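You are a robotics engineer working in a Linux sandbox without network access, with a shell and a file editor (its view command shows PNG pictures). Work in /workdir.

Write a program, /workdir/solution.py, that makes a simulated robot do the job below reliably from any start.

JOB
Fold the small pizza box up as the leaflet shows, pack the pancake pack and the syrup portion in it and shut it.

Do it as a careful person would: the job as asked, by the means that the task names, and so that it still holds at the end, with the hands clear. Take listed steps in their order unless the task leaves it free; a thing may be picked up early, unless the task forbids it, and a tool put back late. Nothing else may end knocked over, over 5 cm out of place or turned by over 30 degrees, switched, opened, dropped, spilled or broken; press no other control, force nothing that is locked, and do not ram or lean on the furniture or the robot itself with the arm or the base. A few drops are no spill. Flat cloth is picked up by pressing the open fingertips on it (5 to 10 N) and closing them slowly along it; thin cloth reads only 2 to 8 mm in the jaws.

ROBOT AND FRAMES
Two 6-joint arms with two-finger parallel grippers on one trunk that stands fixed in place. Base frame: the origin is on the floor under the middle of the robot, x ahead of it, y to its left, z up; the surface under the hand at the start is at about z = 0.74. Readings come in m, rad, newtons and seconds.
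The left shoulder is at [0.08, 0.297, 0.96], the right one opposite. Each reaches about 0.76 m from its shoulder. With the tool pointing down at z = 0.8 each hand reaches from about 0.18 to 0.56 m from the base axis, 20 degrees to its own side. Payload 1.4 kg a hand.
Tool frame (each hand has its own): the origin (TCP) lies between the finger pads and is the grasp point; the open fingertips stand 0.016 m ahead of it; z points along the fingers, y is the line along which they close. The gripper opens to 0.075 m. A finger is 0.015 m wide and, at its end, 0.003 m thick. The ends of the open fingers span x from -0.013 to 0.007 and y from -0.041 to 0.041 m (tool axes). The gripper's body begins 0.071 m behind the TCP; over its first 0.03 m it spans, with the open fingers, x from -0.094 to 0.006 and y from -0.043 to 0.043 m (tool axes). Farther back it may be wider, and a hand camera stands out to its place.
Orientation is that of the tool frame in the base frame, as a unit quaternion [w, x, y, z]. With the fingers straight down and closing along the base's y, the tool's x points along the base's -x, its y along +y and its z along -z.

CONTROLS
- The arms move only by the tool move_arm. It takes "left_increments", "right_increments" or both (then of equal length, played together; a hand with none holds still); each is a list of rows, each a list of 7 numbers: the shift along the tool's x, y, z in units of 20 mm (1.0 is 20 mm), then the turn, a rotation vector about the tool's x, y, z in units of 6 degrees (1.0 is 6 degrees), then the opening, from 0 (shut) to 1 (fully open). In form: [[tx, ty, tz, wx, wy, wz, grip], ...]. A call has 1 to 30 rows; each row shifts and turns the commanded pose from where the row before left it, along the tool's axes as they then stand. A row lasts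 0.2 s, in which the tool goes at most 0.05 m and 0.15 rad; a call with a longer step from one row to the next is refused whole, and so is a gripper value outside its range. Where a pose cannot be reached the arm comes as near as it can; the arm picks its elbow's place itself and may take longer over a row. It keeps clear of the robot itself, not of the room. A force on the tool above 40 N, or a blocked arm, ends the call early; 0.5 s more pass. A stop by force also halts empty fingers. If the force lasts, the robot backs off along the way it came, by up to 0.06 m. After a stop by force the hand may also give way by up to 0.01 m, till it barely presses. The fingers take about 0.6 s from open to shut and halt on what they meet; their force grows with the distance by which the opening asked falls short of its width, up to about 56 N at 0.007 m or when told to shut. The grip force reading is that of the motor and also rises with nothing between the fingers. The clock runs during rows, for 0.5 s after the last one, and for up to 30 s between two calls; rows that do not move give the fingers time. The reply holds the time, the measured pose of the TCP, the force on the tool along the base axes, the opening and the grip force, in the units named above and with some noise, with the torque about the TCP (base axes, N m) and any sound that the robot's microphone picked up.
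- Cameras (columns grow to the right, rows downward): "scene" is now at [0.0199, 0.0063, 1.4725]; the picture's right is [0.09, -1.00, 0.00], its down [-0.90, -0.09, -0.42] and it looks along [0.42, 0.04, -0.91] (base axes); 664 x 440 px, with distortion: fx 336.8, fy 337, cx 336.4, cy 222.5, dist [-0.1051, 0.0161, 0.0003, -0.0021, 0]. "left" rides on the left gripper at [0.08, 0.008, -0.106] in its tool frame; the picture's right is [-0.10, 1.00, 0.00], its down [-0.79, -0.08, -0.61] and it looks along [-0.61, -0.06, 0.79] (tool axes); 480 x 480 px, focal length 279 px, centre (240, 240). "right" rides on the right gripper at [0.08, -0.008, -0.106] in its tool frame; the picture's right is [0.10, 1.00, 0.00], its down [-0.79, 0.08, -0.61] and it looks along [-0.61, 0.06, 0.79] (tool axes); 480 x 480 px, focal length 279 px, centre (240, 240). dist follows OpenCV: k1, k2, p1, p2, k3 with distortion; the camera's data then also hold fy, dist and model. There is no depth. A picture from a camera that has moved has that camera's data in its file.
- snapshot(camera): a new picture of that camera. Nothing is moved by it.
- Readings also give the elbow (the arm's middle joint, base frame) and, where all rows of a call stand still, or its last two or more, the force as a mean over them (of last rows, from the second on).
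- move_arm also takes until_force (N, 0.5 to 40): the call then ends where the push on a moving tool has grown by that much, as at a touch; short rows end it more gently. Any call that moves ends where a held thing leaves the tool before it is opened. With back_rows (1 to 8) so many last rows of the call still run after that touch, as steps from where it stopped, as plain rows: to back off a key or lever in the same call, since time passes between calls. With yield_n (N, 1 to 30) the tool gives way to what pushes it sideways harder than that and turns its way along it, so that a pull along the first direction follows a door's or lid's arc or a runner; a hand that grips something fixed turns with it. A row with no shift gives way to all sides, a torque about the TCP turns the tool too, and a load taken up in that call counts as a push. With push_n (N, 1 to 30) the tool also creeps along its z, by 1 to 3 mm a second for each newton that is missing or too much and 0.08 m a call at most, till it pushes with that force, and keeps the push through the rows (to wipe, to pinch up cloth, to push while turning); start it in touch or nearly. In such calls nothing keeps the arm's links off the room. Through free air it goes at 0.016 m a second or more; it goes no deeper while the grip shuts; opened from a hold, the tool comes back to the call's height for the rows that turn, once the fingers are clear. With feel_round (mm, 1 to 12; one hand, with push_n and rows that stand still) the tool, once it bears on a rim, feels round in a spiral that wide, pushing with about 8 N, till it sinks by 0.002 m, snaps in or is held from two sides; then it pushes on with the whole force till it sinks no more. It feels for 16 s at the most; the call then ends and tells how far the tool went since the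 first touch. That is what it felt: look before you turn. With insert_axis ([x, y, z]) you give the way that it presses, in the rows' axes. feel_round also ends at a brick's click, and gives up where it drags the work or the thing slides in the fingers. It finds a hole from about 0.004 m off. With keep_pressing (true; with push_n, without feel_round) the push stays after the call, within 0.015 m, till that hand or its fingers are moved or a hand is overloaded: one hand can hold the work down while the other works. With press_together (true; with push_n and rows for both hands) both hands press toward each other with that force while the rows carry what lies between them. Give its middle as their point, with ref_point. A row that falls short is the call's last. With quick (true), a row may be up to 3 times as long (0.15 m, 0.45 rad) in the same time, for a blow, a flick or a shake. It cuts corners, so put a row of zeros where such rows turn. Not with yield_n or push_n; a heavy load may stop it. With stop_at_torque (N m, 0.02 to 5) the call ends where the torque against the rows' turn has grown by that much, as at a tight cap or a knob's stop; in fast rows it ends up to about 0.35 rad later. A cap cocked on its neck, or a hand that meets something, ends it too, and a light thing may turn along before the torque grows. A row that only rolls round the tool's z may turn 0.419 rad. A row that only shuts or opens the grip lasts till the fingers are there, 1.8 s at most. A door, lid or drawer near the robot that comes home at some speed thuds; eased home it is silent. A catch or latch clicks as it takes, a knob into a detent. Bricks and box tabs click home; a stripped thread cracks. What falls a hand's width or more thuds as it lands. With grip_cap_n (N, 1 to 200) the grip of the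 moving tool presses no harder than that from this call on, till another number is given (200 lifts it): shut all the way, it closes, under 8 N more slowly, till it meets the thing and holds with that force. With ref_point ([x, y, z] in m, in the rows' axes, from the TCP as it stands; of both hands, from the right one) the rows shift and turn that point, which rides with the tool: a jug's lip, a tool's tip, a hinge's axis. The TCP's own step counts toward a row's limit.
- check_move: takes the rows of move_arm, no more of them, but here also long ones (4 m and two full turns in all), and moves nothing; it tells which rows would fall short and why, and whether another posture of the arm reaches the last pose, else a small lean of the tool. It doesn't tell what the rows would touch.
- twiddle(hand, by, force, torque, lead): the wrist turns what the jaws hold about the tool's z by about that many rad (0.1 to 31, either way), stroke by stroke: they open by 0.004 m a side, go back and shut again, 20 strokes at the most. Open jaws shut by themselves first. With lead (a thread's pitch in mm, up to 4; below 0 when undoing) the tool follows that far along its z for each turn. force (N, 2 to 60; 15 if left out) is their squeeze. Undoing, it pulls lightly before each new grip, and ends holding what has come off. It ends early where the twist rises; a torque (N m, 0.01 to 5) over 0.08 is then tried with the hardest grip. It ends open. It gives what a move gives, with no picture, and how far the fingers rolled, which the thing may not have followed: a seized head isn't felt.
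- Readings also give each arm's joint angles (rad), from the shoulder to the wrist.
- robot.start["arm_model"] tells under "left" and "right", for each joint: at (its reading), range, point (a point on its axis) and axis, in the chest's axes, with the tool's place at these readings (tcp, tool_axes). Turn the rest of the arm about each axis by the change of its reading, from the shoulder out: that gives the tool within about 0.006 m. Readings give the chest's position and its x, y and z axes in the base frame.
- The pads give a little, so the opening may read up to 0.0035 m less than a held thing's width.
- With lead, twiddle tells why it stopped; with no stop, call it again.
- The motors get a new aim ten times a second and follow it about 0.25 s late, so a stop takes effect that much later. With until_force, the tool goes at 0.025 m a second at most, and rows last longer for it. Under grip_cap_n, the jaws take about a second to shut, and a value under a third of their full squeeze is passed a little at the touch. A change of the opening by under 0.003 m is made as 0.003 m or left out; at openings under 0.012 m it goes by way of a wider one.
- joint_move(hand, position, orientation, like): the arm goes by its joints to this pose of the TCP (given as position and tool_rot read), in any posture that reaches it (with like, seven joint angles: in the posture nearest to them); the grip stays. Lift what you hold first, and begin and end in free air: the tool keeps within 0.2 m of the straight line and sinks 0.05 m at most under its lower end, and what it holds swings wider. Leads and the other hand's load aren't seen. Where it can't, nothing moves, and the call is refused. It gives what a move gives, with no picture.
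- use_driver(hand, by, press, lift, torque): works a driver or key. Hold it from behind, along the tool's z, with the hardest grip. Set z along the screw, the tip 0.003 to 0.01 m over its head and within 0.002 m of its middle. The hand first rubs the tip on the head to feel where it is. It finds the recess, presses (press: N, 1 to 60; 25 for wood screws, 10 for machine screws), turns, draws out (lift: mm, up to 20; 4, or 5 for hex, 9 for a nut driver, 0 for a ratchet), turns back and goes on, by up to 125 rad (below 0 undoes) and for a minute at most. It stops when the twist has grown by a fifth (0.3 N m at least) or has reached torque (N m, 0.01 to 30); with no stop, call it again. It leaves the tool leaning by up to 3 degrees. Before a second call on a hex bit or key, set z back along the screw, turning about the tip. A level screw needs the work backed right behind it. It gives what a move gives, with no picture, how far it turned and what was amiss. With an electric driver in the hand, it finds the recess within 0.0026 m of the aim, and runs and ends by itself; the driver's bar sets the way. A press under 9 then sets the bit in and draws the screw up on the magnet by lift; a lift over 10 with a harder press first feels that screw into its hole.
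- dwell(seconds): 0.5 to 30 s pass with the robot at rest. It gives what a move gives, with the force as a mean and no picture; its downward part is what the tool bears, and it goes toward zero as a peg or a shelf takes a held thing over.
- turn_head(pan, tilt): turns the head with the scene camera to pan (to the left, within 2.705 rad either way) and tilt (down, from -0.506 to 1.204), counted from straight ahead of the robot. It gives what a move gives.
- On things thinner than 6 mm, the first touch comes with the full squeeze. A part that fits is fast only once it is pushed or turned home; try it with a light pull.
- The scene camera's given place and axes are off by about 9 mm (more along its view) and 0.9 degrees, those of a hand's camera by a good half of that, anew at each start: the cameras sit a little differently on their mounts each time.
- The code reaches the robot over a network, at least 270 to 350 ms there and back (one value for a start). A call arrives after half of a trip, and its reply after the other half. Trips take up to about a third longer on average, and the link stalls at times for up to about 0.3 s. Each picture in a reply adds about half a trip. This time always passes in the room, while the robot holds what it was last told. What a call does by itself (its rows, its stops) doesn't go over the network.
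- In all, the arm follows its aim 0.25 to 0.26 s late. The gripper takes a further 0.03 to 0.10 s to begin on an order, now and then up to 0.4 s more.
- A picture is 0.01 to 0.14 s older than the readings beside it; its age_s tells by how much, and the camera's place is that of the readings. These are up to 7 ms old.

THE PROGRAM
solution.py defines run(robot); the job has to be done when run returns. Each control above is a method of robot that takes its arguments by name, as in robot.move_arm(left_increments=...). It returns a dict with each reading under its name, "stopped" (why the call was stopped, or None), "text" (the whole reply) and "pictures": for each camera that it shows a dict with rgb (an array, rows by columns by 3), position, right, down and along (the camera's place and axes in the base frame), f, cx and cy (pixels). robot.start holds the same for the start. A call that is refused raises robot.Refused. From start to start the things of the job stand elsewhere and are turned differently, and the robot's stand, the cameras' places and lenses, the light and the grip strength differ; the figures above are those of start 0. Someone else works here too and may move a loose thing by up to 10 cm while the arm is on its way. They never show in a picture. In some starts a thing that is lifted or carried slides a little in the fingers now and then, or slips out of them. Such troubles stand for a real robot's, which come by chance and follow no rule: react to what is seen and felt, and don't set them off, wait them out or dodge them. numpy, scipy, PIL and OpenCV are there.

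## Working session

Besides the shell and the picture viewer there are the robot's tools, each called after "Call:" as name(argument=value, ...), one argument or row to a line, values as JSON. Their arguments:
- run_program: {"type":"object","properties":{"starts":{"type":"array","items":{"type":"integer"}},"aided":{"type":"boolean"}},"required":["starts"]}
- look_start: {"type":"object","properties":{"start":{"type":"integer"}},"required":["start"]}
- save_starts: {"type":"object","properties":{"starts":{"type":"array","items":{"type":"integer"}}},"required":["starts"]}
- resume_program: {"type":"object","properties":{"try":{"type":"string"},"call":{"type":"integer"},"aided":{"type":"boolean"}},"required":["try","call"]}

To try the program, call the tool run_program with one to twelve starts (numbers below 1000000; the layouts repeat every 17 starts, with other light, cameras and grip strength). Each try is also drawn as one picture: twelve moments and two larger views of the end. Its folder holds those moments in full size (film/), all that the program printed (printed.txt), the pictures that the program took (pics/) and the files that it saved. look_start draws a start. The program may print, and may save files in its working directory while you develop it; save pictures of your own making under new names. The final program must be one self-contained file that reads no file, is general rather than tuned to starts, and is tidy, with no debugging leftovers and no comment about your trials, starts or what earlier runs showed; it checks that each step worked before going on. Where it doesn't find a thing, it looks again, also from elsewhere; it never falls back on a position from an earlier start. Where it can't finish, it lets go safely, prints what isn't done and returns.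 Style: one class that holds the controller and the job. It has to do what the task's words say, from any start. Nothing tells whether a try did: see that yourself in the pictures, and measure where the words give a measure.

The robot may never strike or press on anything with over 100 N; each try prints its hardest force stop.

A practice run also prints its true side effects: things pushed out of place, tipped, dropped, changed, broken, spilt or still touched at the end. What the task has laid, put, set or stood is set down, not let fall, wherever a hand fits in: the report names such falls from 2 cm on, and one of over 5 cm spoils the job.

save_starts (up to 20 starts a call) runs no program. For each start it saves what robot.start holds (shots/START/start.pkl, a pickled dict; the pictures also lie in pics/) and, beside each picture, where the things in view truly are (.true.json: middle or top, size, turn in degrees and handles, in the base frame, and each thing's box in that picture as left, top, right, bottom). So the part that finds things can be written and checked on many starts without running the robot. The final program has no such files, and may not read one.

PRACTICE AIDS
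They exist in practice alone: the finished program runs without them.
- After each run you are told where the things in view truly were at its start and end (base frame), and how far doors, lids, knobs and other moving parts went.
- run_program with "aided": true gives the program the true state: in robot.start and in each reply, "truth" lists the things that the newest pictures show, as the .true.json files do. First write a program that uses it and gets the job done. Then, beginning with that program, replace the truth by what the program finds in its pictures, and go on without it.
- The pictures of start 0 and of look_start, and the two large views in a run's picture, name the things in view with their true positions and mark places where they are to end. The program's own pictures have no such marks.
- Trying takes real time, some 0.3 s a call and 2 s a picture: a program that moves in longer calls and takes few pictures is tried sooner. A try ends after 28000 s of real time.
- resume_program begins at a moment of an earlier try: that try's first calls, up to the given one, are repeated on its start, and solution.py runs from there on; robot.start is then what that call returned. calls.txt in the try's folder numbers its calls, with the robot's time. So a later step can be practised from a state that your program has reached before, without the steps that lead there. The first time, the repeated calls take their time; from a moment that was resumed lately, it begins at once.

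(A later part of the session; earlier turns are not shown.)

```bash
cd /workdir; cat d2/f_fold.py d2/g_lid.py
```

```text
    # ---- Shifting the flat blank

    def upright(self, hand, p, swing=0):
        """Tool axes, in the box's frame, that reach the point p of that frame in comfort."""
        origin, axes = self.box
        v = origin + axes @ p - FOOT[hand]
        return axes.T @ down(np.degrees(np.arctan2(v[1], v[0])) + swing, np.clip((np.hypot(*v[:2]) - 300) * 0.1 + 10, 0, 32))

    def carried(self, start, centre, yaw):
        """Waypoints that slide the box, held rigidly by the hand at `start`, to a new place on the table."""
        origin, axes = self.box
        spin = wrap(yaw - np.degrees(np.arctan2(axes[1, 0], axes[0, 0])))
        shift = (vec(*centre, TABLE) - origin) @ axes
        n = 2 + int(max(abs(spin) / 3, np.linalg.norm(shift) / 12))
        return [step(shift * u + turn(Z, spin * u) @ start["p"], turn(Z, spin * u) @ start["R"], F=-2 * Z, rows=1)
                for u in np.linspace(0, 1, n)[1:]]

    def pin(self, hand, p, R, press=15):
        """Shut fingertips come down on the card and hold it on the table."""
        return [step(p + 70 * Z, R, width=0), step(p + 12 * Z, speed=25), step(p, speed=5), step(F=-6 * Z), step(F=-press * Z)]

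    def unpin(self, hand):
        self.move(**{hand: [step(F=-6 * Z), step(rows=2), step(by=15 * Z, speed=8), step(by=70 * Z)]})

    front, back = "left", "right"

    # ---- Folding a panel about a crease that lies on the table

    def prise(self, crease, out, length, R0, start, end, inset=14):
        """One finger pins the card inside the crease, the other nips the panel's edge and the hand rolls it up."""
        axis, inner = np.cross(out, Z), -np.sign(R0[:, 1] @ out) * Y / 2
        pin, force = crease - inset * out + 3 * Z, -3 * out - 20 * Z
        above = max(0, length * np.sin(np.radians(start)) - 3)

        def nip(angle):
            edge = inset * out + length * hinge(out, angle)[0] - 3 * Z
            span = np.linalg.norm(edge)
            return np.degrees(np.arctan2(edge[2], edge @ out) - np.arcsin(above / span)), np.sqrt(span ** 2 - above ** 2)

        flat, wide = turn(axis, -3.5) @ R0, min(OPEN, inset + length + 9)
        plant = [step(pin + 40 * Z, flat, width=wide, at=inner * wide), step(pin + 10 * Z, at=inner * wide, speed=15),
                 step(pin, at=inner * wide, speed=5), step(F=-6 * Z, at=inner * wide * 0.7), step(F=-20 * Z, at=inner * wide * 0.8)]
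        shut = [step(pin, F=force, M=-100 * axis, at=inner * nip(start)[1], width=0, rows=6)]
        roll = []
        for angle in np.arange(end, start + 2, -5)[::-1]:
            tilt, span = nip(angle)
            ease = np.clip(angle / 35, 0, 1)
            roll.append(step(pin, turn(axis, tilt) @ R0, F=force + ease * (2 * out + 5 * Z), M=axis * min(150, 10 * (angle - start)), at=inner * span, rows=2))
        leave = [step(pin, F=-12 * Z, at=inner * wide, width=wide, rows=3), step(pin, flat, F=-5 * Z, at=inner * wide),
                 step(), step(by=14 * Z, speed=10)]
        return plant, shut, roll, leave

    def clamp(self, crease, out, length, R0, start, tilt):
        """The outer finger goes down beside the raised edge; the jaws shut and rise till they hold the panel's faces."""
        axis, outer = np.cross(out, Z), np.sign(R0[:, 1] @ out) * Y / 2
        along = -hinge(out, 90 - tilt)[0]
        edge = lambda angle: crease + 1.5 * Z + length * hinge(out, angle)[0] - 1.5 * hinge(out, angle)[1]
        depth = min(22, (edge(start)[2] - 2) / -along[2])
        span = lambda angle: (3 + depth * np.cos(np.radians(angle + tilt))) / np.sin(np.radians(angle + tilt))
        tip, clear = edge(start) + depth * along, (12 - depth * along @ out) * out
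        wide = min(OPEN, span(start) + 14 + clear @ out)
        path = [step(tip + clear + 45 * Z, turn(axis, -tilt) @ R0, width=wide, at=outer * wide),
                step(tip + clear + 8 * Z, at=outer * wide, speed=15), step(tip + clear, at=outer * wide, speed=5),
                step(tip, at=outer * wide, speed=8), step(tip, at=outer * span(start), width=span(start), rows=4)]
        for angle in np.linspace(start, 90 - tilt, 12)[1:]:
            path.append(step(edge(angle) + depth * along, at=outer * span(angle), width=span(angle) * (span(angle) > 12),
                             F=-3 * Z, M=axis * min(150, 7 * (angle - start)), rows=1))
        return path + [step(F=-3 * Z, M=axis * 150, width=0, rows=4)], length - depth

    def swing(self, crease, out, radius, R0, start, end, moment=150):
        """Turns a panel that is held by its faces about its crease."""
        axis = np.cross(out, Z)
        return [step(crease + 1.5 * Z + radius * hinge(out, a)[0], turn(axis, a - 90) @ R0, F=-3 * Z, M=axis * moment, rows=1)
                for a in np.linspace(start, end, int(abs(end - start) / 6) + 2)[1:]]

    def squeeze(self, crease, out, length, R0, start, end, tilt=28):
        """One finger pins the card well inside the crease while the other closes over the standing panel and lays it down."""
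        axis, inner = np.cross(out, Z), -np.sign(R0[:, 1] @ out) * Y / 2
        overhang = length * np.cos(np.radians(start)) + 1.5
        inset, press = min(length + 3, OPEN - overhang), 18
        pin, radius = crease - inset * out + 3 * Z, inset * np.sin(np.radians(tilt)) + 2

        def held(width, lean, p=pin, **more):
            return step(p, turn(axis, lean) @ R0, width=width, at=inner * width, **more)

        wide = pin + max(0, inset + overhang + 12 - OPEN) * out
        plant = [held(OPEN, -2, wide + (length + 15) * Z), held(OPEN, -2, wide + 10 * Z, speed=15), held(OPEN, -2, pin + 8 * Z, speed=6),
                 held(OPEN, -2, speed=5), held(OPEN, -2, F=-6 * Z), held(OPEN, -2, F=-press * Z)]
        jaws = []
        for angle in np.linspace(start, 90 + tilt, 7)[1:]:
            lean = np.interp(angle, (start, 90 + tilt), (0, tilt))
            jaws.append((min(OPEN, (inset * out + length * hinge(out, angle)[0]) @ hinge(out, lean)[0] + 1.5), lean))
        for angle in np.linspace(90 + tilt, end, 8)[1:]:
            along, normal = hinge(out, angle)
            tip = inset * out + radius * along - 1.5 * normal - 1.5 * Z
            jaws.append((np.linalg.norm(tip), np.degrees(np.arctan2(tip[2], tip @ out))))
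        close = [held(*j, F=-press * Z, rows=1) for j in jaws] + [held(*jaws[-1], F=-press * Z, M=-150 * axis, rows=8)]
        leave = [held(*j, F=-press * Z, rows=1) for j in jaws[-2::-2]]
        return plant, close, leave + [held(OPEN, 0, F=-5 * Z), step(), step(by=14 * Z, speed=10), step(by=length * Z)]

    # ---- The ears

    def twist(self, foot, up, along, inward, radius, depth, flip, lean, start, end, moment):
        """Takes a flap from the end of its crease and twists it. The flap points `along` at 0 and `inward` at 90."""
        axis = np.cross(along, inward)
        fingers = -up * np.cos(np.radians(lean)) - along * np.sin(np.radians(lean))
        R0 = np.c_[np.cross(flip * inward, fingers), flip * inward, fingers]
        held = lambda a, **more: step(foot + turn(axis, a) @ along * radius, turn(axis, a) @ R0, **more)
        first = held(start)
        take = [step(first["p"] - first["R"][:, 2] * (depth + 15), first["R"], width=36), dict(first, speed=15), step(width=0, rows=4)]
        fold = [held(a, M=axis * min(moment, moment * (a - start) / 30), rows=1) for a in np.linspace(start, end, int((end - start) / 6) + 2)[1:]]
        rest = max(start, 0.6 * end)
        leave = [held(a, rows=1) for a in np.linspace(end, rest, int((end - rest) / 6) + 2)[1:]]
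        return take, fold + [step(M=axis * moment, rows=3)], leave + [step(width=26, rows=3), step(by=-leave[-1]["R"][:, 2] * (depth + 15), speed=20)]

    def fold_ear(self, side, end):
        name = ("R" if side > 0 else "L") + ("B" if end > 0 else "F")
        hand = self.back if end > 0 else self.front
        for attempt in range(4):
            self.see(False)
            if self.angle[name] > 62:
                return
            up, inward = hinge(side * X, min(84, self.angle[name[0] + "S"] + 3))
            foot = vec(81.5 * side, 83.2 * end, 1.5) + 24 * up
            parts = lambda top, lean, flip: self.twist(foot, up, end * Y, inward, 38, 25, flip, lean, self.angle[name], top, 60)
            option = self.choose(lambda *o: {hand: sum(parts(*o), [])}, (140, 128, 105, 85, 65), (0, 15, -15), (1, -1), enough=12)
            take, fold, leave = parts(*option)
            self.perform({hand: take + fold}, height=80, tag="twist")
            self.move(tag="leave", **{hand: leave})

    def holding(self, hand, p, away=0, swing=0, press=15):
        """A hold on the card at p, the hand leaning by `away` toward its own end of the box."""
        return self.pin(hand, p, turn(X, away if hand == self.front else -away) @ self.upright(hand, p, swing), press)

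    def hold(self, hand, p):
        make = lambda swing: {hand: self.holding(hand, p, 0, swing)}
        self.perform(make(*self.choose(make, (0, -30, 30))), tag="hold")

    # ---- The front wall

    def chain(self, wall, bend, reach, off=0):
        """The point `reach` along the inner wall and `off` its outer face, for the front wall's angle and the bend at its top."""
        along, inward = hinge(-Y, wall + bend)
        return vec(0, -86.5, 1.5) + 51 * hinge(-Y, wall)[0] + 6.9 * hinge(-Y, wall + max(bend / 4, bend - 35))[0] + reach * along - off * inward

    def raise_front(self, R0, reach, bend0, bend1=45):
        path = []
        for u in np.linspace(0, 1, 15)[1:]:
            wall, bend = 92 * u, bend0 + (bend1 - bend0) * u
            path.append(step(self.chain(wall, bend, reach), turn(-X, wall + bend - 90) @ R0, M=-X * 100, F=hinge(-Y, wall)[1], rows=1))
        return path + [step(M=-X * 100, F=2 * Y, rows=3)]

    def gripping(self, side, y, lean, angle, upto=None):
        """Takes a side wall from above and, if asked, sets it to an angle."""
        out, R0 = side * X, down(-90 * np.sign(lean), abs(lean))
        at = lambda a, radius=31, **more: step(vec(81.5 * side, y, 1.5) + radius * hinge(out, a)[0], turn(np.cross(out, Z), a - 90) @ R0, **more)
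        path = [at(angle, 85, width=36), at(angle, speed=15), step(width=0, rows=5)]
        return path + ([at(upto, F=-3 * Z, rows=3), step(F=-9 * Z, rows=2)] if upto else [])

    def roll_front(self, side, heading, wall0, bend0, end=88, near=16):
        """One finger rolls the inner wall over the ears. The other first holds a side upright, then backs the front wall."""
        x = side * 39.0
        inner = np.sign(down(heading)[:, 1] @ X) * -side * Y / 2

        def touch(wall, bend, radius, off, width, tilt, lean, swing=0, push=0, press=0, drag=0, **more):
            R = turn(Z, -side * swing) @ turn(X, lean) @ turn(Y, side * tilt) @ down(heading)
            along, inward = hinge(-Y, wall + bend)
            corner = 7 * R[:, 0] * np.clip(5 * R[:, 0] @ inward, -1, 1)
            clear = off + 1.5 + max(0, 6 * (R @ inner) @ inward)
            return step(x * X + self.chain(wall, bend, radius, clear) - corner, R, at=inner * width, width=width,
                        F=push * inward + drag * along - press * side * X, **more)

        def braced(bend, radius, lean, **more):
            drop = touch(89, bend, radius, 0, OPEN, 20, lean)["p"][2] - 38
            return touch(89, bend, radius, 0, np.hypot(drop, 45), np.degrees(np.arctan2(drop, 45)), lean, press=2.5, **more)

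        first = touch(wall0, bend0, near, 18, OPEN, 28, 20)
        push = [dict(first, p=first["p"] + vec(0, -15, 45)), dict(first, speed=15)]
        push += [touch(wall0 + (89 - wall0) * u, bend0 + 8 * u, near, 0, OPEN, 28, 20, push=4 * u, drag=u, rows=1) for u in np.linspace(0, 1, 8)]
        brace = [braced(bend0 + 12, near, 20, push=6, drag=2, rows=7)]
        over = [braced(bend, near, np.interp(bend, (40, 130), (20, 0)), push=12, drag=4, rows=2) for bend in np.linspace(45, 140, 7)]
        over += [braced(140, 28, 0, push=5, drag=4, rows=5)]
        rounding = [touch(89, 140, 28, 0, 68, 3, 0, push=4, rows=3), touch(89, 140, 28, 0, 68, 0, 0, end, push=4, rows=14)]
        R = rounding[-1]["R"]
        pinch = [touch(89, 140, 28, 0, 32, 0, 0, end, push=3, rows=4), step(vec(x, -80, 22), R, width=16, F=-2 * Z, rows=6),
                 step(vec(x, -83, 19), R, width=0, F=-4 * Z, rows=4), step(F=-4 * Z, rows=3)]
        return push, brace, over, rounding, pinch

    # ---- The back wall and the lid

    def tray_grip(self, x=0, pitch=15, tip=0, lift=0, **more):
        """The front wall between the jaws, the tray tipped forward about its front edge."""
        tilt = turn(X, tip)
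        return step(vec(x, -88, lift) + tilt @ vec(0, 5, 30), tilt @ down(180 * (self.front == "left"), pitch), **more)

    def tuck(self, pitch):
        """The open fingers push both back ears in and then hold the tray's floor down."""
        return [step(vec(0, 130, 85), down(90, pitch), width=52), step(vec(0, 130, 18), speed=15), step(vec(0, 75, 14), F=-2 * Y, speed=10),
                step(vec(0, 73, 3), F=-1 * Y, speed=5), step(F=-14 * Z)]

    def lift_lid(self, R0, reach, start, end, pull=0):
        """The flap in the jaws, between two (back wall, lid, flap) angles."""
        return [step(self.on_lid(wall, lid, 163.1)[0] + reach * hinge(Y, wall + lid + flap)[0], turn(X, wall + lid + flap - 90) @ R0,
                     F=hinge(Y, wall)[1] + pull * hinge(Y, wall + lid)[0], rows=1) for wall, lid, flap in np.linspace(start, end, 2 + int(np.abs(np.subtract(end, start)).max() / 6))[1:]]

    def on_lid(self, wall, lid, s):
        """The point s along the lid, the way along it, and its inner face's normal."""
        up, inward = hinge(Y, wall + lid)
        return vec(0, 86.5, 1.5) + 51.1 * hinge(Y, wall)[0] + s * up, up, inward

    def wing(self, side, flip, lean, end):
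        p, up, inward = self.on_lid(self.angle["BW"], self.angle["LID"], 118)
        return self.twist(p + 77.2 * side * X, up, side * X, inward, 26, 30, flip, lean, self.angle["RW" if side > 0 else "LW"], end, 130)

    def flap(self, pitch, end, low=22):
        """Takes the flap by its tip and folds it, lowering the lid as the hand tilts."""
        wall0, lid, start = self.angle["BW"], self.angle["LID"], self.angle["FL"]
        R0 = down(180 * (self.front == "left"), pitch)

        def held(wall, angle, back=0, **more):
            crease, slope = self.on_lid(wall, lid, 163.1)[0], wall + lid + angle
            return step(crease + (22 + back) * hinge(Y, slope)[0], turn(X, slope - 90) @ R0, **more)

        take = [held(wall0, start, 45, width=44), held(wall0, start, speed=15), step(width=0, rows=4)]
        fold = [held(wall, angle, M=X * min(130, 5 * (angle - start)), rows=1) for wall, angle in np.linspace((wall0, start), (low - lid, end), 16)[1:]]
        leave = [held(wall, angle, rows=1) for wall, angle in np.linspace((low - lid, end), (wall0 - 5, 0.6 * end), 7)[1:]]
        return take, fold + [step(M=130 * X, rows=3)], leave + [step(width=30, rows=3), held(wall0 - 5, 0.6 * end, 45, speed=20)]

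    def shove(self, pitch, wall, lid, s, tilt=None, **more):
        """One finger bears on the back of the lid at s; without a tilt, the other one bears on the back wall."""
        p, _, inward = self.on_lid(wall, lid, s)
        p, width = p - 3 * inward, 0
        if tilt is None:
            along, inward = hinge(Y, wall)
            _, dy, dz = vec(0, 86.5, 1.5) + 38 * along - 2 * inward - p
            width, tilt = np.hypot(dy, dz), np.degrees(np.arctan2(dy, -dz))
        R = turn(X, tilt - 90) @ down(180 * (self.front == "left"), pitch)
        return step(p, R, width=width, at=(1 if self.front == "left" else -1) * Y * width / 2, **more)

    @property
    def near(self):
        """The side of the box, +1 or -1, that faces the robot."""
        return 1 if self.front == "left" else -1

    def cradle(self, side, wall, lid, s, lean, roll, flip, rolled=1, gap=0, **more):
        """One finger bears on the back of the lid at s while the other one pushes a wing in."""
        p, up, inward = self.on_lid(wall, lid, s)
        width, tilt = 33 / np.sin(np.radians(roll)), turn(up, -side * roll * rolled)
        p = p - 4 * inward + side * X * (74 - width * np.cos(np.radians(roll)))
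        across = tilt @ X * side
        fingers = tilt @ inward * np.cos(np.radians(lean)) - up * np.sin(np.radians(lean))
        width = min(OPEN, width + gap)
        return step(p, np.c_[np.cross(flip * across, fingers), flip * across, fingers], width=width, at=-flip * Y * width / 2, **more)

    def lip(self, lid, pitch, gap=0, roll=27, **more):
        """One finger bears on the top of the lid while the other one pushes the flap in."""
        p, up, inward = self.on_lid(90, lid, 163.1)
        width = 60 + min(gap, 15)
        R = turn(X, roll + lid - 90) @ down(90 + 90 * self.near, pitch)
        return step(p - 3 * inward + (gap - width + 5) * up, R, width=width, at=-self.near * Y * width / 2, **more)

    def backstop(self, pitch, gap=0, **more):
        """The open fingertips stand behind the back wall."""
        return step(vec(0, 93 + gap, 28), down(-90, pitch), width=OPEN, **more)

    # ---- The contents

    def fetch(self, hand, thing, place, across, grip, cap):
        """Takes a thing by its width and sets it down in the box, the jaws closing along `across`."""
        centre, yaw, size = thing
        origin, axes = self.box
        height = max(6, size[2] / 2 - 5)
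        p = (vec(*centre[:2], TABLE + height) - origin) @ axes
        headings = [yaw - np.degrees(np.arctan2(axes[1, 0], axes[0, 0])) + a for a in ((0, 180) if size[0] > size[1] else range(0, 360, 30))]

        def take(heading, pitch):
            return [step(p + 70 * Z, down(heading, pitch), width=OPEN), step(p + 25 * Z, speed=20), step(p, speed=8), step(width=0, rows=10)]

        def put(heading, pitch):
            goal = vec(*place, 3 + height)
            return [step(goal + 85 * Z, down(heading, pitch), width=0), step(goal + 15 * Z, speed=15), step(goal, F=-1 * Z, speed=5)]

        first, pitch, last = self.choose(lambda a, pitch, b: {hand: take(a, pitch) + put(b, pitch)}, headings, (0, 10, -10, 20, -20), across)
        self.perform({hand: take(first, pitch)}, cap=cap, tag="take")
        self.move(cap=cap, tag="lift", **{hand: [step(p + 25 * Z, speed=10), step(p + 100 * Z, speed=25)]})
        self.play({hand: self.route(hand, self.aim[hand], sample(self.aim[hand], [dict(put(last, pitch)[0], rows=1)], self.box)[0])}, cap, "over")
        self.move(cap=cap, tag="put", **{hand: put(last, pitch)[1:]})
        self.move(tag="free", **{hand: [step(width=grip + 10, rows=3), step(by=25 * Z, speed=10), step(by=70 * Z)]})
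```

```bash
cd /workdir; cat d2/c_vision.py d2/e_see.py
```

```text
# ---- Pictures. A view is a picture's lens and colour maps with the camera's true place p and axes R.
def given_pose(picture):
    u, _, v = np.linalg.svd(np.c_[picture["right"], picture["down"], picture["along"]])
    return 1000 * vec(*picture["position"]), u @ v


def project(view, points):
    """Pixels of points in the room; far outside the picture for those that the camera can't see."""
    x, y, z = np.moveaxis((points - view["p"]) @ view["R"], -1, 0)
    x, y = x / np.maximum(z, 15), y / np.maximum(z, 15)
    k1, k2, p1, p2, k3 = view.get("dist", [0] * 5)
    r = np.minimum(x * x + y * y, 2.5)
    d = 1 + r * (k1 + r * (k2 + r * k3))
    u = view["f"] * (x * d + 2 * p1 * x * y + p2 * (r + 2 * x * x)) + view["cx"] - 0.5
    v = view.get("fy", view["f"]) * (y * d + p1 * (r + 2 * y * y) + 2 * p2 * x * y) + view["cy"] - 0.5
    return np.where((z > 15)[..., None], np.stack([u, v], -1), -1e4)


def pick(image, pixels, outside=np.nan):
    flat = np.float32(pixels).reshape(-1, pixels.shape[-2], 2)
    values = [cv2.remap(np.float32(image), part, None, cv2.INTER_LINEAR, borderValue=outside) for part in np.array_split(flat, 1 + len(flat) // 30000)]
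    return np.concatenate(values).reshape(pixels.shape[:-1])


def paint(view, solids):
    """The pixels covered by convex solids, each given by points on it."""
    mask = np.zeros(view["rgb"].shape[:2], np.uint8)
    for points in solids:
        pixels = project(view, points)
        pixels = pixels[np.abs(pixels).max(1) < 5e3]
        if len(pixels) > 2:
            cv2.fillConvexPoly(mask, cv2.convexHull(np.int32(8 * pixels + 0.5)), 1, shift=3)
    return mask


def develop(view, hidden):
    """Adds the maps: log brightness, warmth of colour, and brown (1) against grey (-1) with 0 for unknown."""
    rgb = cv2.GaussianBlur(np.float32(view["rgb"]), (0, 0), 0.7)
    light, tint = np.log(rgb.mean(2) + 4), (rgb[..., 0] - rgb[..., 2]) / (rgb.sum(2) + 30)
    grey = (tint < 0.1) & (light > np.percentile(light, 40)) & (hidden == 0)
    cast, level = (np.median(tint[grey]), np.median(light[grey])) if grey.any() else (0, light.mean())
    brown = np.clip((tint - cast - 0.095) / 0.04, -1, 1)
    dark = cv2.morphologyEx(np.uint8((light < level - 0.75) & (brown < 0)), cv2.MORPH_OPEN, np.ones((4, 4)))
    unknown = cv2.dilate(dark, np.ones((5, 5))) | hidden
    view.update(light=light, tint=np.where(unknown, np.nan, tint - cast), brown=np.where(unknown, 0, brown), hidden=hidden)
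    return view


BALL = unit(np.array(list(itertools.product((-1, 0, 1), repeat=3)), float))
CUBE = np.array(list(itertools.product((-1, 1), repeat=3)), float)
FINGER = np.array([(x, y, z) for z, xs, ys in ((1, (-9, 7), (-1.5, 5)), (-85, (-60, 9), (-1.5, 32))) for x in xs for y in ys], float)
PALM = vec(-42, 0, -104) + CUBE * (50, 50, 17)
FINGERTIP = vec(5.3, 1.6, -0.5)  # the corner that a hand's camera sees uppermost, from the jaw's face


def edging(outline, gap=6):
    """Points along an outline, in the middle of the card's thickness, and the outward direction at each."""
    corners, points = np.c_[outline, np.full(len(outline), 1.5)], []
    for a, b in zip(corners, np.roll(corners, -1, 0)):
        n = int(np.linalg.norm(b - a) / gap)
        points += [(a + (b - a) * (i + 0.5) / n, unit(np.cross(b - a, Z))) for i in range(n)]
    return np.array(points).swapaxes(0, 1)


def lineage(name):
    return [name] + lineage(PANELS[name][0]) if PANELS[name][0] else []


CREASES = list(PANELS)[1:]
EDGES = {name: edging(panel[3]) for name, panel in PANELS.items()}
SLABS = {name: np.array([p + z * Z for p in np.r_[EDGES[name][0][::4], np.c_[panel[3], np.full(len(panel[3]), 1.5)]] for z in (-1.5, 1.5)])
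         for name, panel in PANELS.items()}
HANGS_ON = np.array([[crease in lineage(name) for crease in CREASES] for name in PANELS for _ in EDGES[name][0]])


def slabs(box, angle):
    return [t + SLABS[name] @ Q.T for name, (t, Q) in placements(angle, box).items()]


def contour(view, placed):
    """The panels' edges as the camera sees them: points, their pixels, and outward directions in the picture."""
    middle, out, normal = (np.concatenate(part) for part in zip(*[
        (t + EDGES[name][0] @ Q.T, EDGES[name][1] @ Q.T, np.tile(Q[:, 2], (len(EDGES[name][0]), 1))) for name, (t, Q) in placed.items()]))
    sight = view["p"] - middle
    points = middle - normal * np.sign((sight * out).sum(1) * (sight * normal).sum(1))[:, None]
    pixels = project(view, points)
    across = unit(project(view, points + np.cross(normal, out)) - pixels)[:, ::-1] * (1, -1)
    return points, pixels, across * np.sign(((project(view, points + out) - pixels) * across).sum(1))[:, None]


def outline_gaps(view, box, angle, span):
    """For the points on the card's outline, how many pixels farther out the brown ends in the picture."""
    points, pixels, across = contour(view, placements(angle, box))
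    covered = pick(paint(view, slabs(box, angle)), pixels[:, None] + across[:, None] * vec(2.5, 4.5)[:, None], 1).max(1)
    offsets = np.arange(-span - 2, span + 2.01, 0.5)
    profile = pick(view["tint"], pixels[:, None] + across[:, None] * offsets[:, None])
    fall, offsets = np.nan_to_num(profile[:, :-4] - profile[:, 4:]), offsets[2:-2]
    peak = (fall * (1 - 0.3 * np.abs(offsets) / span)).argmax(1)
    height = fall[np.arange(len(fall)), peak]
    weight = np.maximum(fall - height[:, None] / 2, 0) * (np.abs(offsets - offsets[peak, None]) < 2.1)
    visible = (covered < 0.3) & np.isfinite(profile[:, len(offsets) // 2 - 2:][:, :9]).all(1)
    return points, across, weight @ offsets / (weight.sum(1) + 1e-9), visible, visible & (height > 0.03)


def align(views, box, angle, spread, spans):
    """Fits the box's place, its crease angles and the cameras' poses to the outlines in the views.

    `spread` holds how far each may be off: under "box" and under a camera's name (mm, degrees), under a crease's
    name in degrees. Returns the box, the angles, the share of the outline that fits, and the fit's information.
    """
    sigma = [np.r_[[spread.get("box", (0, 0))[0]] * 2, np.radians([spread.get("box", (0, 0))[1]] + [spread.get(c, 0) for c in CREASES])]]
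    sigma += [np.r_[[spread[v["name"]][0]] * 3, [np.radians(spread[v["name"]][1])] * 3, 0.4] for v in views]
    sigma, angle = np.concatenate(sigma) + 1e-6, dict(angle)
    moved, n = np.zeros(len(sigma)), 3 + len(CREASES)
    for span in spans:
        placed, rows, gaps, seen = placements(angle, box), [], [], 0
        for i, view in enumerate(views):
            points, across, gap, visible, found = outline_gaps(view, box, angle, span)
            points, across, local = points[found], across[found], (points[found] - view["p"]) @ view["R"]
            pull = view["f"] / local[:, 2:] * np.c_[across, -(across * local[:, :2]).sum(1) / local[:, 2]] @ view["R"].T
            J = np.zeros((len(points), len(sigma)))
            J[:, :3] = np.c_[pull[:, :2], np.cross(points - box[0], pull)[:, 2]]
            for j, crease in enumerate(CREASES):
                (t, Q), (_, point, out, _) = placed[crease], PANELS[crease]
                J[:, 3 + j] = np.cross(points - t - Q @ vec(*point, 1.5), pull) @ np.cross(Q @ out, Q[:, 2]) * HANGS_ON[found, j]
            J[:, n + 7 * i:n + 7 * i + 7] = np.c_[-pull, -np.cross(points - view["p"], pull), np.ones(len(points))]
            rows.append(J)
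            gaps.append(gap[found] - moved[n + 7 * i + 6])
            seen += visible.sum()
        J, gap, change, scale = np.concatenate(rows), np.concatenate(gaps), 0 * moved, max(0.6, span / 5)
        for wide in (3, 1.5, 1, 1):
            weight = 0.25 / (scale ** 2 + ((gap - J @ change) / wide) ** 2)
            information = J.T @ (J * weight[:, None])
            change = np.linalg.solve(information + np.diag(sigma ** -2), J.T @ (weight * gap) - moved / sigma ** 2)
        moved += change
        box = box[0] + vec(*change[:2], 0), expm(change[2] * Z) @ box[1]
        angle.update({c: angle[c] + np.degrees(d) for c, d in zip(CREASES, change[3:])})
        for view, d in zip(views, change[n:].reshape(-1, 7)):
            view.update(p=view["p"] + d[:3], R=expm(d[3:6]) @ view["R"])
    return box, angle, (np.abs(gap - J @ change) < 1.5).sum() / max(seen, 40), information


def swivel(view, box):
    """Turns a roughly known camera till the flat blank is brown just inside its outline and grey just outside."""
    points, out = (np.concatenate(part) for part in zip(*EDGES.values()))
    free = np.array([all(cv2.pointPolygonTest(np.float32(panel[3]), p[:2], False) < 0 for panel in PANELS.values()) for p in points + 9 * out])
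    local = (box[0] + np.stack([points - 9 * out, points + 9 * out])[:, free] @ box[1].T - view["p"]) @ view["R"]
    turns = expm(np.radians(list(itertools.product(np.arange(-13.5, 14, 1.5), np.arange(-13.5, 14, 1.5), np.arange(-9, 10, 3)))))
    inner, outer = (pick(view["brown"], project(dict(view, p=0, R=np.eye(3)), rim @ turns), 0) for rim in local)
    view["R"] = view["R"] @ turns[(inner - outer).sum(1).argmax()]


def fingertip(light, guess):
    """The pixel of a dark finger's tip."""
    u, v = np.int32(guess) - 32
    patch = cv2.resize(np.exp(light[v:v + 64, u:u + 64]), None, fx=4, fy=4, interpolation=cv2.INTER_CUBIC)
    _, labels, stats, _ = cv2.connectedComponentsWithStats(np.uint8(patch < (np.percentile(patch, 2) + np.median(patch)) / 2))
    rows, columns = np.nonzero(labels == 1 + stats[1:, cv2.CC_STAT_AREA].argmax())
    top = rows < rows.min() + 12
    return vec(u, v) + (vec(columns[top].mean(), rows[top].mean()) + 0.5) / 4 - 0.5


PITCH = 4.0
PLAN = np.mgrid[0:900:PITCH, -720:720:PITCH, TABLE:TABLE + 1][..., 0].transpose(1, 2, 0)


def match(view, image, solids, pose, reach, turns):
    """The score and the pose at which convex solids on the table cover a map best, within reach of a pose."""
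    plan, best = pick(image, project(view, PLAN), 0), (-9, pose)
    allowed = np.linalg.norm(PLAN - pose[0], axis=-1) < reach
    for axes in turn(Z, turns) @ pose[1]:
        rays = [pose[0] + solid @ axes.T - view["p"] for solid in solids]
        shadows = [(view["p"] - pose[0] + ray * (TABLE - view["p"][2]) / np.minimum(ray[:, 2:], -60))[:, 1::-1] / PITCH for ray in rays]
        half = min(200, int(max(np.abs(part).max() for part in shadows)) + 6)
        shape = np.zeros((2 * half + 1,) * 2, np.uint8)
        for part in shadows:
            cv2.fillConvexPoly(shape, cv2.convexHull(np.int32(8 * (part + half) + 0.5)), 1, shift=3)
        rim = cv2.dilate(shape, np.ones((7, 7))) - shape
        score = np.where(allowed, cv2.filter2D(plan, -1, np.float32(shape / shape.sum() - rim / rim.sum()) / 2, borderType=cv2.BORDER_CONSTANT), -9)
        if score.max() > best[0]:
            best = score.max(), (PLAN.reshape(-1, 3)[score.argmax()], axes)
    return best


def find_edge(view):
    """A point of the table's near edge and the direction from there across the table."""
    reach, heading = (a.ravel() for a in np.meshgrid(np.arange(130, 420, 4.0), np.arange(-30, 30.1, 1)))
    axes = turn(Z, heading)
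    light = np.where(view["hidden"], np.nan, view["light"])
    line = lambda ahead: pick(light, project(view, (reach[:, None] * X + TABLE * Z + ahead * axes[..., 0])[:, None]
                                             + np.linspace(-360, 360, 40)[:, None] * axes[:, None, :, 1]))
    best = np.nan_to_num(np.clip(line(7) - line(-7), -0.5, 0.5)).sum(1).argmax()
    return vec(reach[best], 0, TABLE), axes[best, :, 0]


def find_leaflet(view):
    """The middle, the axes and the half sizes of the leaflet, a light sheet with brown drawings that leans back."""
    half, length, lean = 210, 297, turn(Y, 27)
    light = np.where(view["hidden"] | (view["brown"] > 0.5), np.nan, view["light"])
    rim = [(y * Y, lean @ Z, -X) for y in np.linspace(-half, half, 16)[1:-1]]
    rim += [(side * half * Y + s * lean @ Z, -side * Y, side * Y) for side in (1, -1) for s in np.linspace(10, 200, 8)]
    inner, outer = np.array([(p + 7 * a, p + 7 * b) for p, a, b in rim]).swapaxes(0, 1)
    face = np.array([y * Y + s * lean @ Z for y in np.linspace(-170, 170, 6) for s in (45, 125, 200)])
    drawings = cv2.blur(np.float32(view["brown"] > 0), (25, 25))
    best = vec(660, 50, 0)
    for reach, gap in ((vec(240, 300, 36), vec(8, 15, 3)), (vec(10, 20, 4), vec(2, 4, 1))):
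        poses = best + np.array(list(itertools.product(*[np.arange(-r, r + 0.1, g) for r, g in zip(reach, gap)])))
        axes = turn(Z, poses[:, 2])
        at = lambda image, points: pick(image, project(view, (poses * (1, 1, 0) + TABLE * Z)[:, None] + points @ axes.swapaxes(1, 2)))
        score = np.nan_to_num(np.clip(at(light, inner) - at(light, outer), -0.2, 0.2)).mean(1) / 0.2
        score += np.nan_to_num(np.minimum(at(drawings, face), 0.1)).mean(1) * 5
        best = poses[score.argmax()]
    axes = turn(Z, best[2]) @ lean
    return vec(*best[:2], TABLE) + axes @ vec(15, 0, length / 2), axes, vec(15, half, length / 2)


# The things to pack: their sizes, and points on their skins.
SIZES = {"pancake pack": vec(115, 52, 22), "syrup portion": vec(48, 48, 18)}
SKINS = {"pancake pack": (CUBE + Z) * (56, 25, 10),
         "syrup portion": np.concatenate([turn(Z, np.arange(0, 360, 30)) @ point for point in (vec(24, 0, 18), vec(20, 0, 0))])}

    # ---- Seeing

    def camera(self, name, given, flaws, skew):
        """The true pose of a camera from the given one."""
        p, R = given
        if name in HANDS:
            c, C = self.mount[name]
            p, R = true_pose(name, flaws[name], p - R @ C.T @ c, R @ C.T)
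            p, R = p + R @ c, R @ C
        return p + R @ skew[name][:3], R @ expm(skew[name][3:])

    def look(self, name):
        picture = self.robot.snapshot(camera=name)["pictures"][name]
        view = dict(picture, name=name, given=given_pose(picture))
        view["p"], view["R"] = self.camera(name, view["given"], self.flaws, self.skew)
        solids = []
        for hand in HANDS:
            (p, R), width = self.pose(hand), self.width(hand)
            solids += [p + (FINGER + width / 2 * Y) * (1, side, 1) @ R.T for side in (1, -1)] + [p + PALM @ R.T]
            if hand != name:
                solids += [c + (r + 3) * BALL for c, r in zip(hull(hand, p, R, width), HULL[:, 4])]
        return develop(view, paint(view, solids))

    def survey(self):
        """Finds the flat blank with the arms out of the way. If its lid lies to the left, the job is done in mirror image."""
        flat, middle = slabs(ROOM, self.angle), (vec(420, 0, TABLE), np.eye(3))
        for pan, tilt in ((0.05, 1.12), (0.05, 0.95), (0.4, 1.1), (-0.3, 1.1)):
            self.reply = self.robot.turn_head(pan=pan, tilt=tilt)
            view = self.look("scene")
            pose = match(view, view["brown"], flat, middle, 600, np.arange(0, 360, 4))[1]
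            (origin, axes), _, share, _ = align([dict(view)], pose, self.angle, dict(box=(30, 8), scene=(7, 0.7)), (6, 4, 3, 2, 2))
            if share > 0.6:
                mirrored = axes[0, 0] > 0
                self.box = origin, axes * vec(-1 if mirrored else 1, 1, 1)
                self.front, self.back = HANDS[::-1] if mirrored else HANDS
                self.edge, self.leaflet = find_edge(view), find_leaflet(view)
                return view
        raise Unfinished("the blank is not to be seen")

    def vantage(self, hand, target, swing, pitch, roll, distance):
        """The waypoint in the room from which a hand's camera has the target above its fingers."""
        ray = target - FOOT[hand]
        R = down(np.degrees(np.arctan2(ray[1], ray[0])) + swing, pitch, roll)
        return step(target - R @ (self.mount[hand][0] + distance * unit(vec(-0.35, 0, 1))), R, width=OPEN)

    def visit(self, hand, targets, way):
        """Brings a hand's camera to one of the targets from a given side, if there is room for that."""
        for distance, target in itertools.product((230, 280, 330), targets):
            goal = self.vantage(hand, target, *way, distance)
            rows = self.rows(hand, [goal], ROOM)
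            if self.margin({hand: rows}) > 25 and self.clearance(hand, rows)[0] > 50:
                self.travel(hand, goal, ROOM)
                return True
        return False

    def tour(self, hand):
        """Pictures of the blank from many sides."""
        targets = sorted((self.box[0] + self.box[1] @ vec(x, y, 0) for x in (0, 60, -60) for y in (-70, 20, 110, 200)),
                         key=lambda p: np.linalg.norm(p - FOOT[hand] * (0, 0.5, 1) - 400 * X))
        ways = ((0, 10, 0), (60, 10, 0), (35, 28, -25), (0, 10, -35), (-60, 10, 0), (-35, 28, 25), (0, 10, 35), (0, -15, 0), (0, 35, 0))
        views = [self.look(hand) for way in ways if self.visit(hand, targets, way)]
        self.park(hand)
        return views

    def calibrate(self, views):
        """Finds the arms' flaws and the cameras' skew that explain where the views show the blank and the fingertips."""
        doubt = np.r_[6, 6, 9, [0.011] * 3, [3.3, 3.3, 6, 0.006, 0.006, 0.005] * 2,
                      np.tile(np.r_[8, 3, 1.3, np.radians([0.5, 0.15, 0.3, 1.9, 1.7, 2.8]), 1, 1.1, 1.1], 2), 30, 30, 0.1]
        tips = {hand: (FINGERTIP + self.width(hand) / 2 * Y) * np.array([(1, 1, 1), (1, -1, 1)]) for hand in HANDS}
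        mine = {name: [view for view in views if view["name"] == name] for name in ("scene", *HANDS)}

        def unpack(x):
            x = x * doubt
            flaws = {hand: USUAL_FLAWS[hand] + d for hand, d in zip(HANDS, x[18:42].reshape(2, 12))}
            return flaws, dict(zip(mine, x[:18].reshape(3, 6))), vec(*x[42:44], 0), expm(x[44] * Z)

        def predicted(name, given, flaws, skew, shift, spin):
            p, R = self.camera(name, given, flaws, skew)
            return self.box[0] + (p - self.box[0] - shift) @ spin, spin.T @ R

        def tip_pixels(hand, skew):
            c, C = self.mount[hand]
            return project(dict(mine[hand][0], p=c + C @ skew[:3], R=C @ expm(skew[3:])), tips[hand])

        def sighted(view, first):
            if first and view["name"] in HANDS:
                swivel(view, self.box)
                align([view], self.box, self.angle, {view["name"]: (25, 8)}, (20, 14, 10))
            *_, share, information = align([view], self.box, self.angle, {view["name"]: (25, 8)}, (7, 5, 3, 2, 2))
            spread = np.linalg.inv(information[-7:, -7:] + np.diag(vec(*[100] * 3, 1, 1, 1, 0.4) ** -2))[:6, :6] / 3
            weight = np.linalg.cholesky(np.linalg.inv(spread + np.diag(vec(*[0.4] * 3, *[0.0012] * 3) ** 2))).T
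            return *view["given"], view["p"], view["R"], weight * (share > 0.6)

        def misfits(x):
            model = unpack(x)
            errors = [(tip_pixels(hand, model[1][hand]) - seen[hand]).ravel() / 0.5 for hand in HANDS]
            for name, (c, C, p, R, weight) in sightings.items():
                c, C = predicted(name, (c, C), *model)
                error = apply(weight, np.c_[c - p, logm(C @ R.swapaxes(1, 2))])
                errors.append((error / (1 + (error ** 2).sum(1, keepdims=True) / 25) ** 0.25).ravel())
            return np.concatenate(errors + [x])

        x = np.zeros(len(doubt))
        light = {hand: np.percentile([view["light"] for view in mine[hand]], 80, axis=0) for hand in HANDS}
        seen = {hand: [fingertip(light[hand], guess) for guess in tip_pixels(hand, np.zeros(6))] for hand in HANDS}
        for first in (True, False):
            for view in views:
                view["p"], view["R"] = predicted(view["name"], view["given"], *unpack(x))
            sightings = {name: columns([sighted(view, first) for view in mine[name]], 0, range(5)) for name in mine}
            fit = least_squares(misfits, x, max_nfev=12)
            x = fit.x
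        self.debug = fit.fun
        self.flaws, self.skew, shift, spin = unpack(x)
        self.box = self.box[0] + shift, spin @ self.box[1]
        for hand in HANDS:
            self.aim[hand] = (*true_pose(hand, self.flaws[hand], *self.command[hand]), *self.aim[hand][2:])

    def spot(self, name, view, reach):
        """The score and the pose of a thing to pack in a view, beside the box and the leaflet."""
        origin, axes, size = self.leaflet
        others = [origin + CUBE * (size + 8) @ axes.T] + slabs(self.box, self.angle)
        others += [p + SKINS[other] @ R.T for other, (p, R) in self.things.items() if other != name]
        warm = np.where(cv2.dilate(paint(view, others), np.ones((5, 5))), 0, np.nan_to_num(np.clip((view["tint"] - 0.05) / 0.025, -1, 1)))
        pose = self.things.get(name, (vec(420, 0, TABLE), np.eye(3)))
        oblong = SIZES[name][0] > SIZES[name][1]
        for reach, turns in ((reach, np.arange(0, 180, 9)), (25, np.arange(-12, 13, 3))):
            score, pose = match(view, np.float32(warm), [SKINS[name]], pose, reach, turns if oblong else [0])
        return score, pose
```

```bash
cd /workdir; ls -lt d2/old | head -30; for f in e21 e20 e19 e18; do echo "## $f"; cat d2/old/$f.py; done
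```

```text
total 136
-rw-r--r-- 1 agent agent  3766 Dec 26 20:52 y_dev.py
-rw-r--r-- 1 agent agent  6309 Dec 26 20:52 g_lid.py
-rw-r--r-- 1 agent agent 12368 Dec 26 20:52 f_fold.py
-rw-r--r-- 1 agent agent 10009 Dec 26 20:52 d_ctl.py
-rw-r--r-- 1 agent agent  2546 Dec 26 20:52 c_card.py
-rw-r--r-- 1 agent agent  1646 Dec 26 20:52 b_path.py
-rw-r--r-- 1 agent agent  3912 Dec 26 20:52 a_geom.py
-rw-r--r-- 1 agent agent   815 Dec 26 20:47 e21.py
-rw-r--r-- 1 agent agent  1091 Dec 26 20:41 e19.py
-rw-r--r-- 1 agent agent   276 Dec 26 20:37 e20.py
-rw-r--r-- 1 agent agent  1576 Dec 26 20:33 e18.py
-rw-r--r-- 1 agent agent  1330 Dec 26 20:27 e17.py
-rw-r--r-- 1 agent agent   741 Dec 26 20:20 e16.py
-rw-r--r-- 1 agent agent  1709 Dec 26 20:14 e14.py
-rw-r--r-- 1 agent agent   826 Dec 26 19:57 e15.py
-rw-r--r-- 1 agent agent  1906 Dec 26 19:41 e13.py
-rw-r--r-- 1 agent agent  2210 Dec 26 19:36 e11.py
-rw-r--r-- 1 agent agent  1007 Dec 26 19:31 e12.py
-rw-r--r-- 1 agent agent   458 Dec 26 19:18 e10.py
-rw-r--r-- 1 agent agent   753 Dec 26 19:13 e9.py
-rw-r--r-- 1 agent agent  1658 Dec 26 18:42 e8.py
-rw-r--r-- 1 agent agent   594 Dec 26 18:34 e7.py
-rw-r--r-- 1 agent agent   487 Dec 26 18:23 e6.py
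-rw-r--r-- 1 agent agent  1088 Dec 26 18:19 e5.py
-rw-r--r-- 1 agent agent  1438 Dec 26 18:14 e4.py
-rw-r--r-- 1 agent agent   710 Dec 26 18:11 e3.py
-rw-r--r-- 1 agent agent   424 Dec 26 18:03 e2.py
-rw-r--r-- 1 agent agent  1287 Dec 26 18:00 e1.py
## e21
def experiment(j):
    j.back('075',17)
    F=lambda l,f,n=2:n*hinge(Y,90+l)[1]+f*Y
    j.move(tag='L85',left=[j.lip(85,15,rows=3,F=F(85,0,3))]); j.snap('scene')
    j.move(tag='roll',left=[j.lip(86,15,15,roll=12,rows=4,F=F(86,0,4))]); j.snap('scene')
    j.move(tag='roll',left=[j.lip(90,15,15,roll=-3,rows=4,F=F(90,0,6)),step(F=-12*Z,rows=3)]); j.snap('scene','left')
    j.move(tag='off',left=[step(F=-4*Z),step(rows=2),step(by=50*Z,speed=10)],right=[j.backstop(36,20,rows=4),step(by=vec(0,20,60))]); j.see()
    j.park('right'); j.park('left'); j.see(); out(j.state())
    j.reply=j.robot.dwell(seconds=20); j.see(); j.show({},'dwell',0)
    j.travel(left=step(vec(20,-100,110),down(150,10),width=75)); j.snap('left')
    j.travel(left=step(vec(60,0,110),down(180,20),width=75)); j.snap('left'); j.park('left')
## e20
def experiment(j):
    j.back('071',21)
    j.move(tag='off',left=[step(by=30*X,speed=10),step(by=vec(20,0,60))],right=[step(width=75,rows=2),step(by=vec(-10,15,30),speed=5),step(by=vec(0,30,60))]); j.see()
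    j.reply=j.robot.dwell(seconds=10); j.see(); j.show({},'dwell',0)
## e19
def experiment(j):
    j.back('070',28); F=lambda l,x=0:1.*hinge(Y,90+l)[1]+x*X
    far=lambda l,x=0,**k:j.cradle(-1,90,l,128,5-(l-34),29,-1,F=F(l,x),**k)
    near=lambda l,x=0,**k:j.cradle(1,90,l,128,50-(l-34),45,1,F=F(l,-x),**k)
    j.move(tag='cradle',right=[far(34,rolled=.4,gap=30,speed=8)]); j.see()
    j.unpin('left'); j.see(); out(j.state())
    first=near(34,gap=30,rolled=.7)
    j.perform({'left':[dict(first,p=first['p']-30*hinge(Y,124)[1],F=0*X),dict(first,speed=10)]},tag='near'); j.see(); j.snap('left','right')
    j.move(tag='close',right=[far(34,2,rows=5),far(34,4,rows=3)],left=[near(34,2,rows=5),near(34,4,rows=3)]); j.snap('scene','left','right')
    for l in (42,50,60):
        j.move(tag='L%d'%l,right=[far(l,4,rows=3)],left=[near(l,4,rows=3)]); j.snap('scene')
    j.move(tag='off',left=[near(60,gap=30,rows=4)],right=[far(60,gap=30,rows=4)]); j.snap('scene')
    j.move(tag='off',left=[step(by=vec(20,20,50))]); j.see()
    j.move(tag='off',right=[far(45,gap=30,rolled=.5,speed=5)]); j.see()
    j.move(tag='off',right=[far(30,gap=30,rolled=.5,speed=5)]); j.see()
## e18
def carry(j,c,yaw):
    j.move(tag='carry',cap=20,left=j.carried(j.tray_grip(),c,yaw)); j.see(False)
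def thing(j,n):
    t=j.things[n]; return vec(*t['centre'])*1000,t['yaw'],vec(*t['size'])*1000
def experiment(j):
    j.back('066',36)
    carry(j,(415,60),155); j.see()
    j.move(left=[step(width=40,rows=3),step(by=60*Z)])
    j.fetch('left',thing(j,'pancake pack'),(-28,6),(90,-90),52,5); j.park('left'); j.see()
    j.fetch('right',thing(j,'syrup portion'),(38,6),(180,0),48,5); j.see()
    j.perform({'left':j.pin('left',vec(0,-84,56),turn(X,35)@down(180,10),14)},tag='hold'); j.see(False)
    far=lambda *a,**k:j.cradle(-1,*a,24,-1,**k)
    first=far(j.angle['BW'],j.angle['LID'],148,70,rolled=.5,gap=30)
    j.perform({'right':[dict(first,p=first['p']+vec(0,30,-22)),dict(first,speed=10)]},tag='touch'); j.see()
    for a in ((55,14,146,55),(75,18,146,40),(90,22,148,22)):
        j.move(tag='shove',right=[far(*a,rolled=.5,gap=30,speed=15,F=1.*hinge(Y,a[0]+a[1])[1])]); j.see(False)
    j.move(tag='ridge',right=[j.ridge(34,30,20,35,speed=8)]); j.see()
    j.move(tag='ridge',right=[j.ridge(34,30,20,speed=8,F=-1.5*Z)]); j.see()
    j.unpin('left')
    j.perform({'left':[j.nudge(34,30,20,35),j.nudge(34,30,20,12,speed=10)]},tag='near'); j.see(); j.snap('left','right')
    j.move(tag='close',right=[j.ridge(34,30,rows=5,F=vec(2,0,-1.5))],left=[j.nudge(34,30,20,rows=5,F=-3*X)]); j.see()
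    for l in (38,44,50,58):
        j.move(tag='L%d'%l,right=[j.ridge(l,30,rows=3,F=vec(2,0,-1.5))],left=[j.nudge(l,30,20,rows=3,F=-3*X)]); j.see(l>45)
    j.snap('left','right')
```

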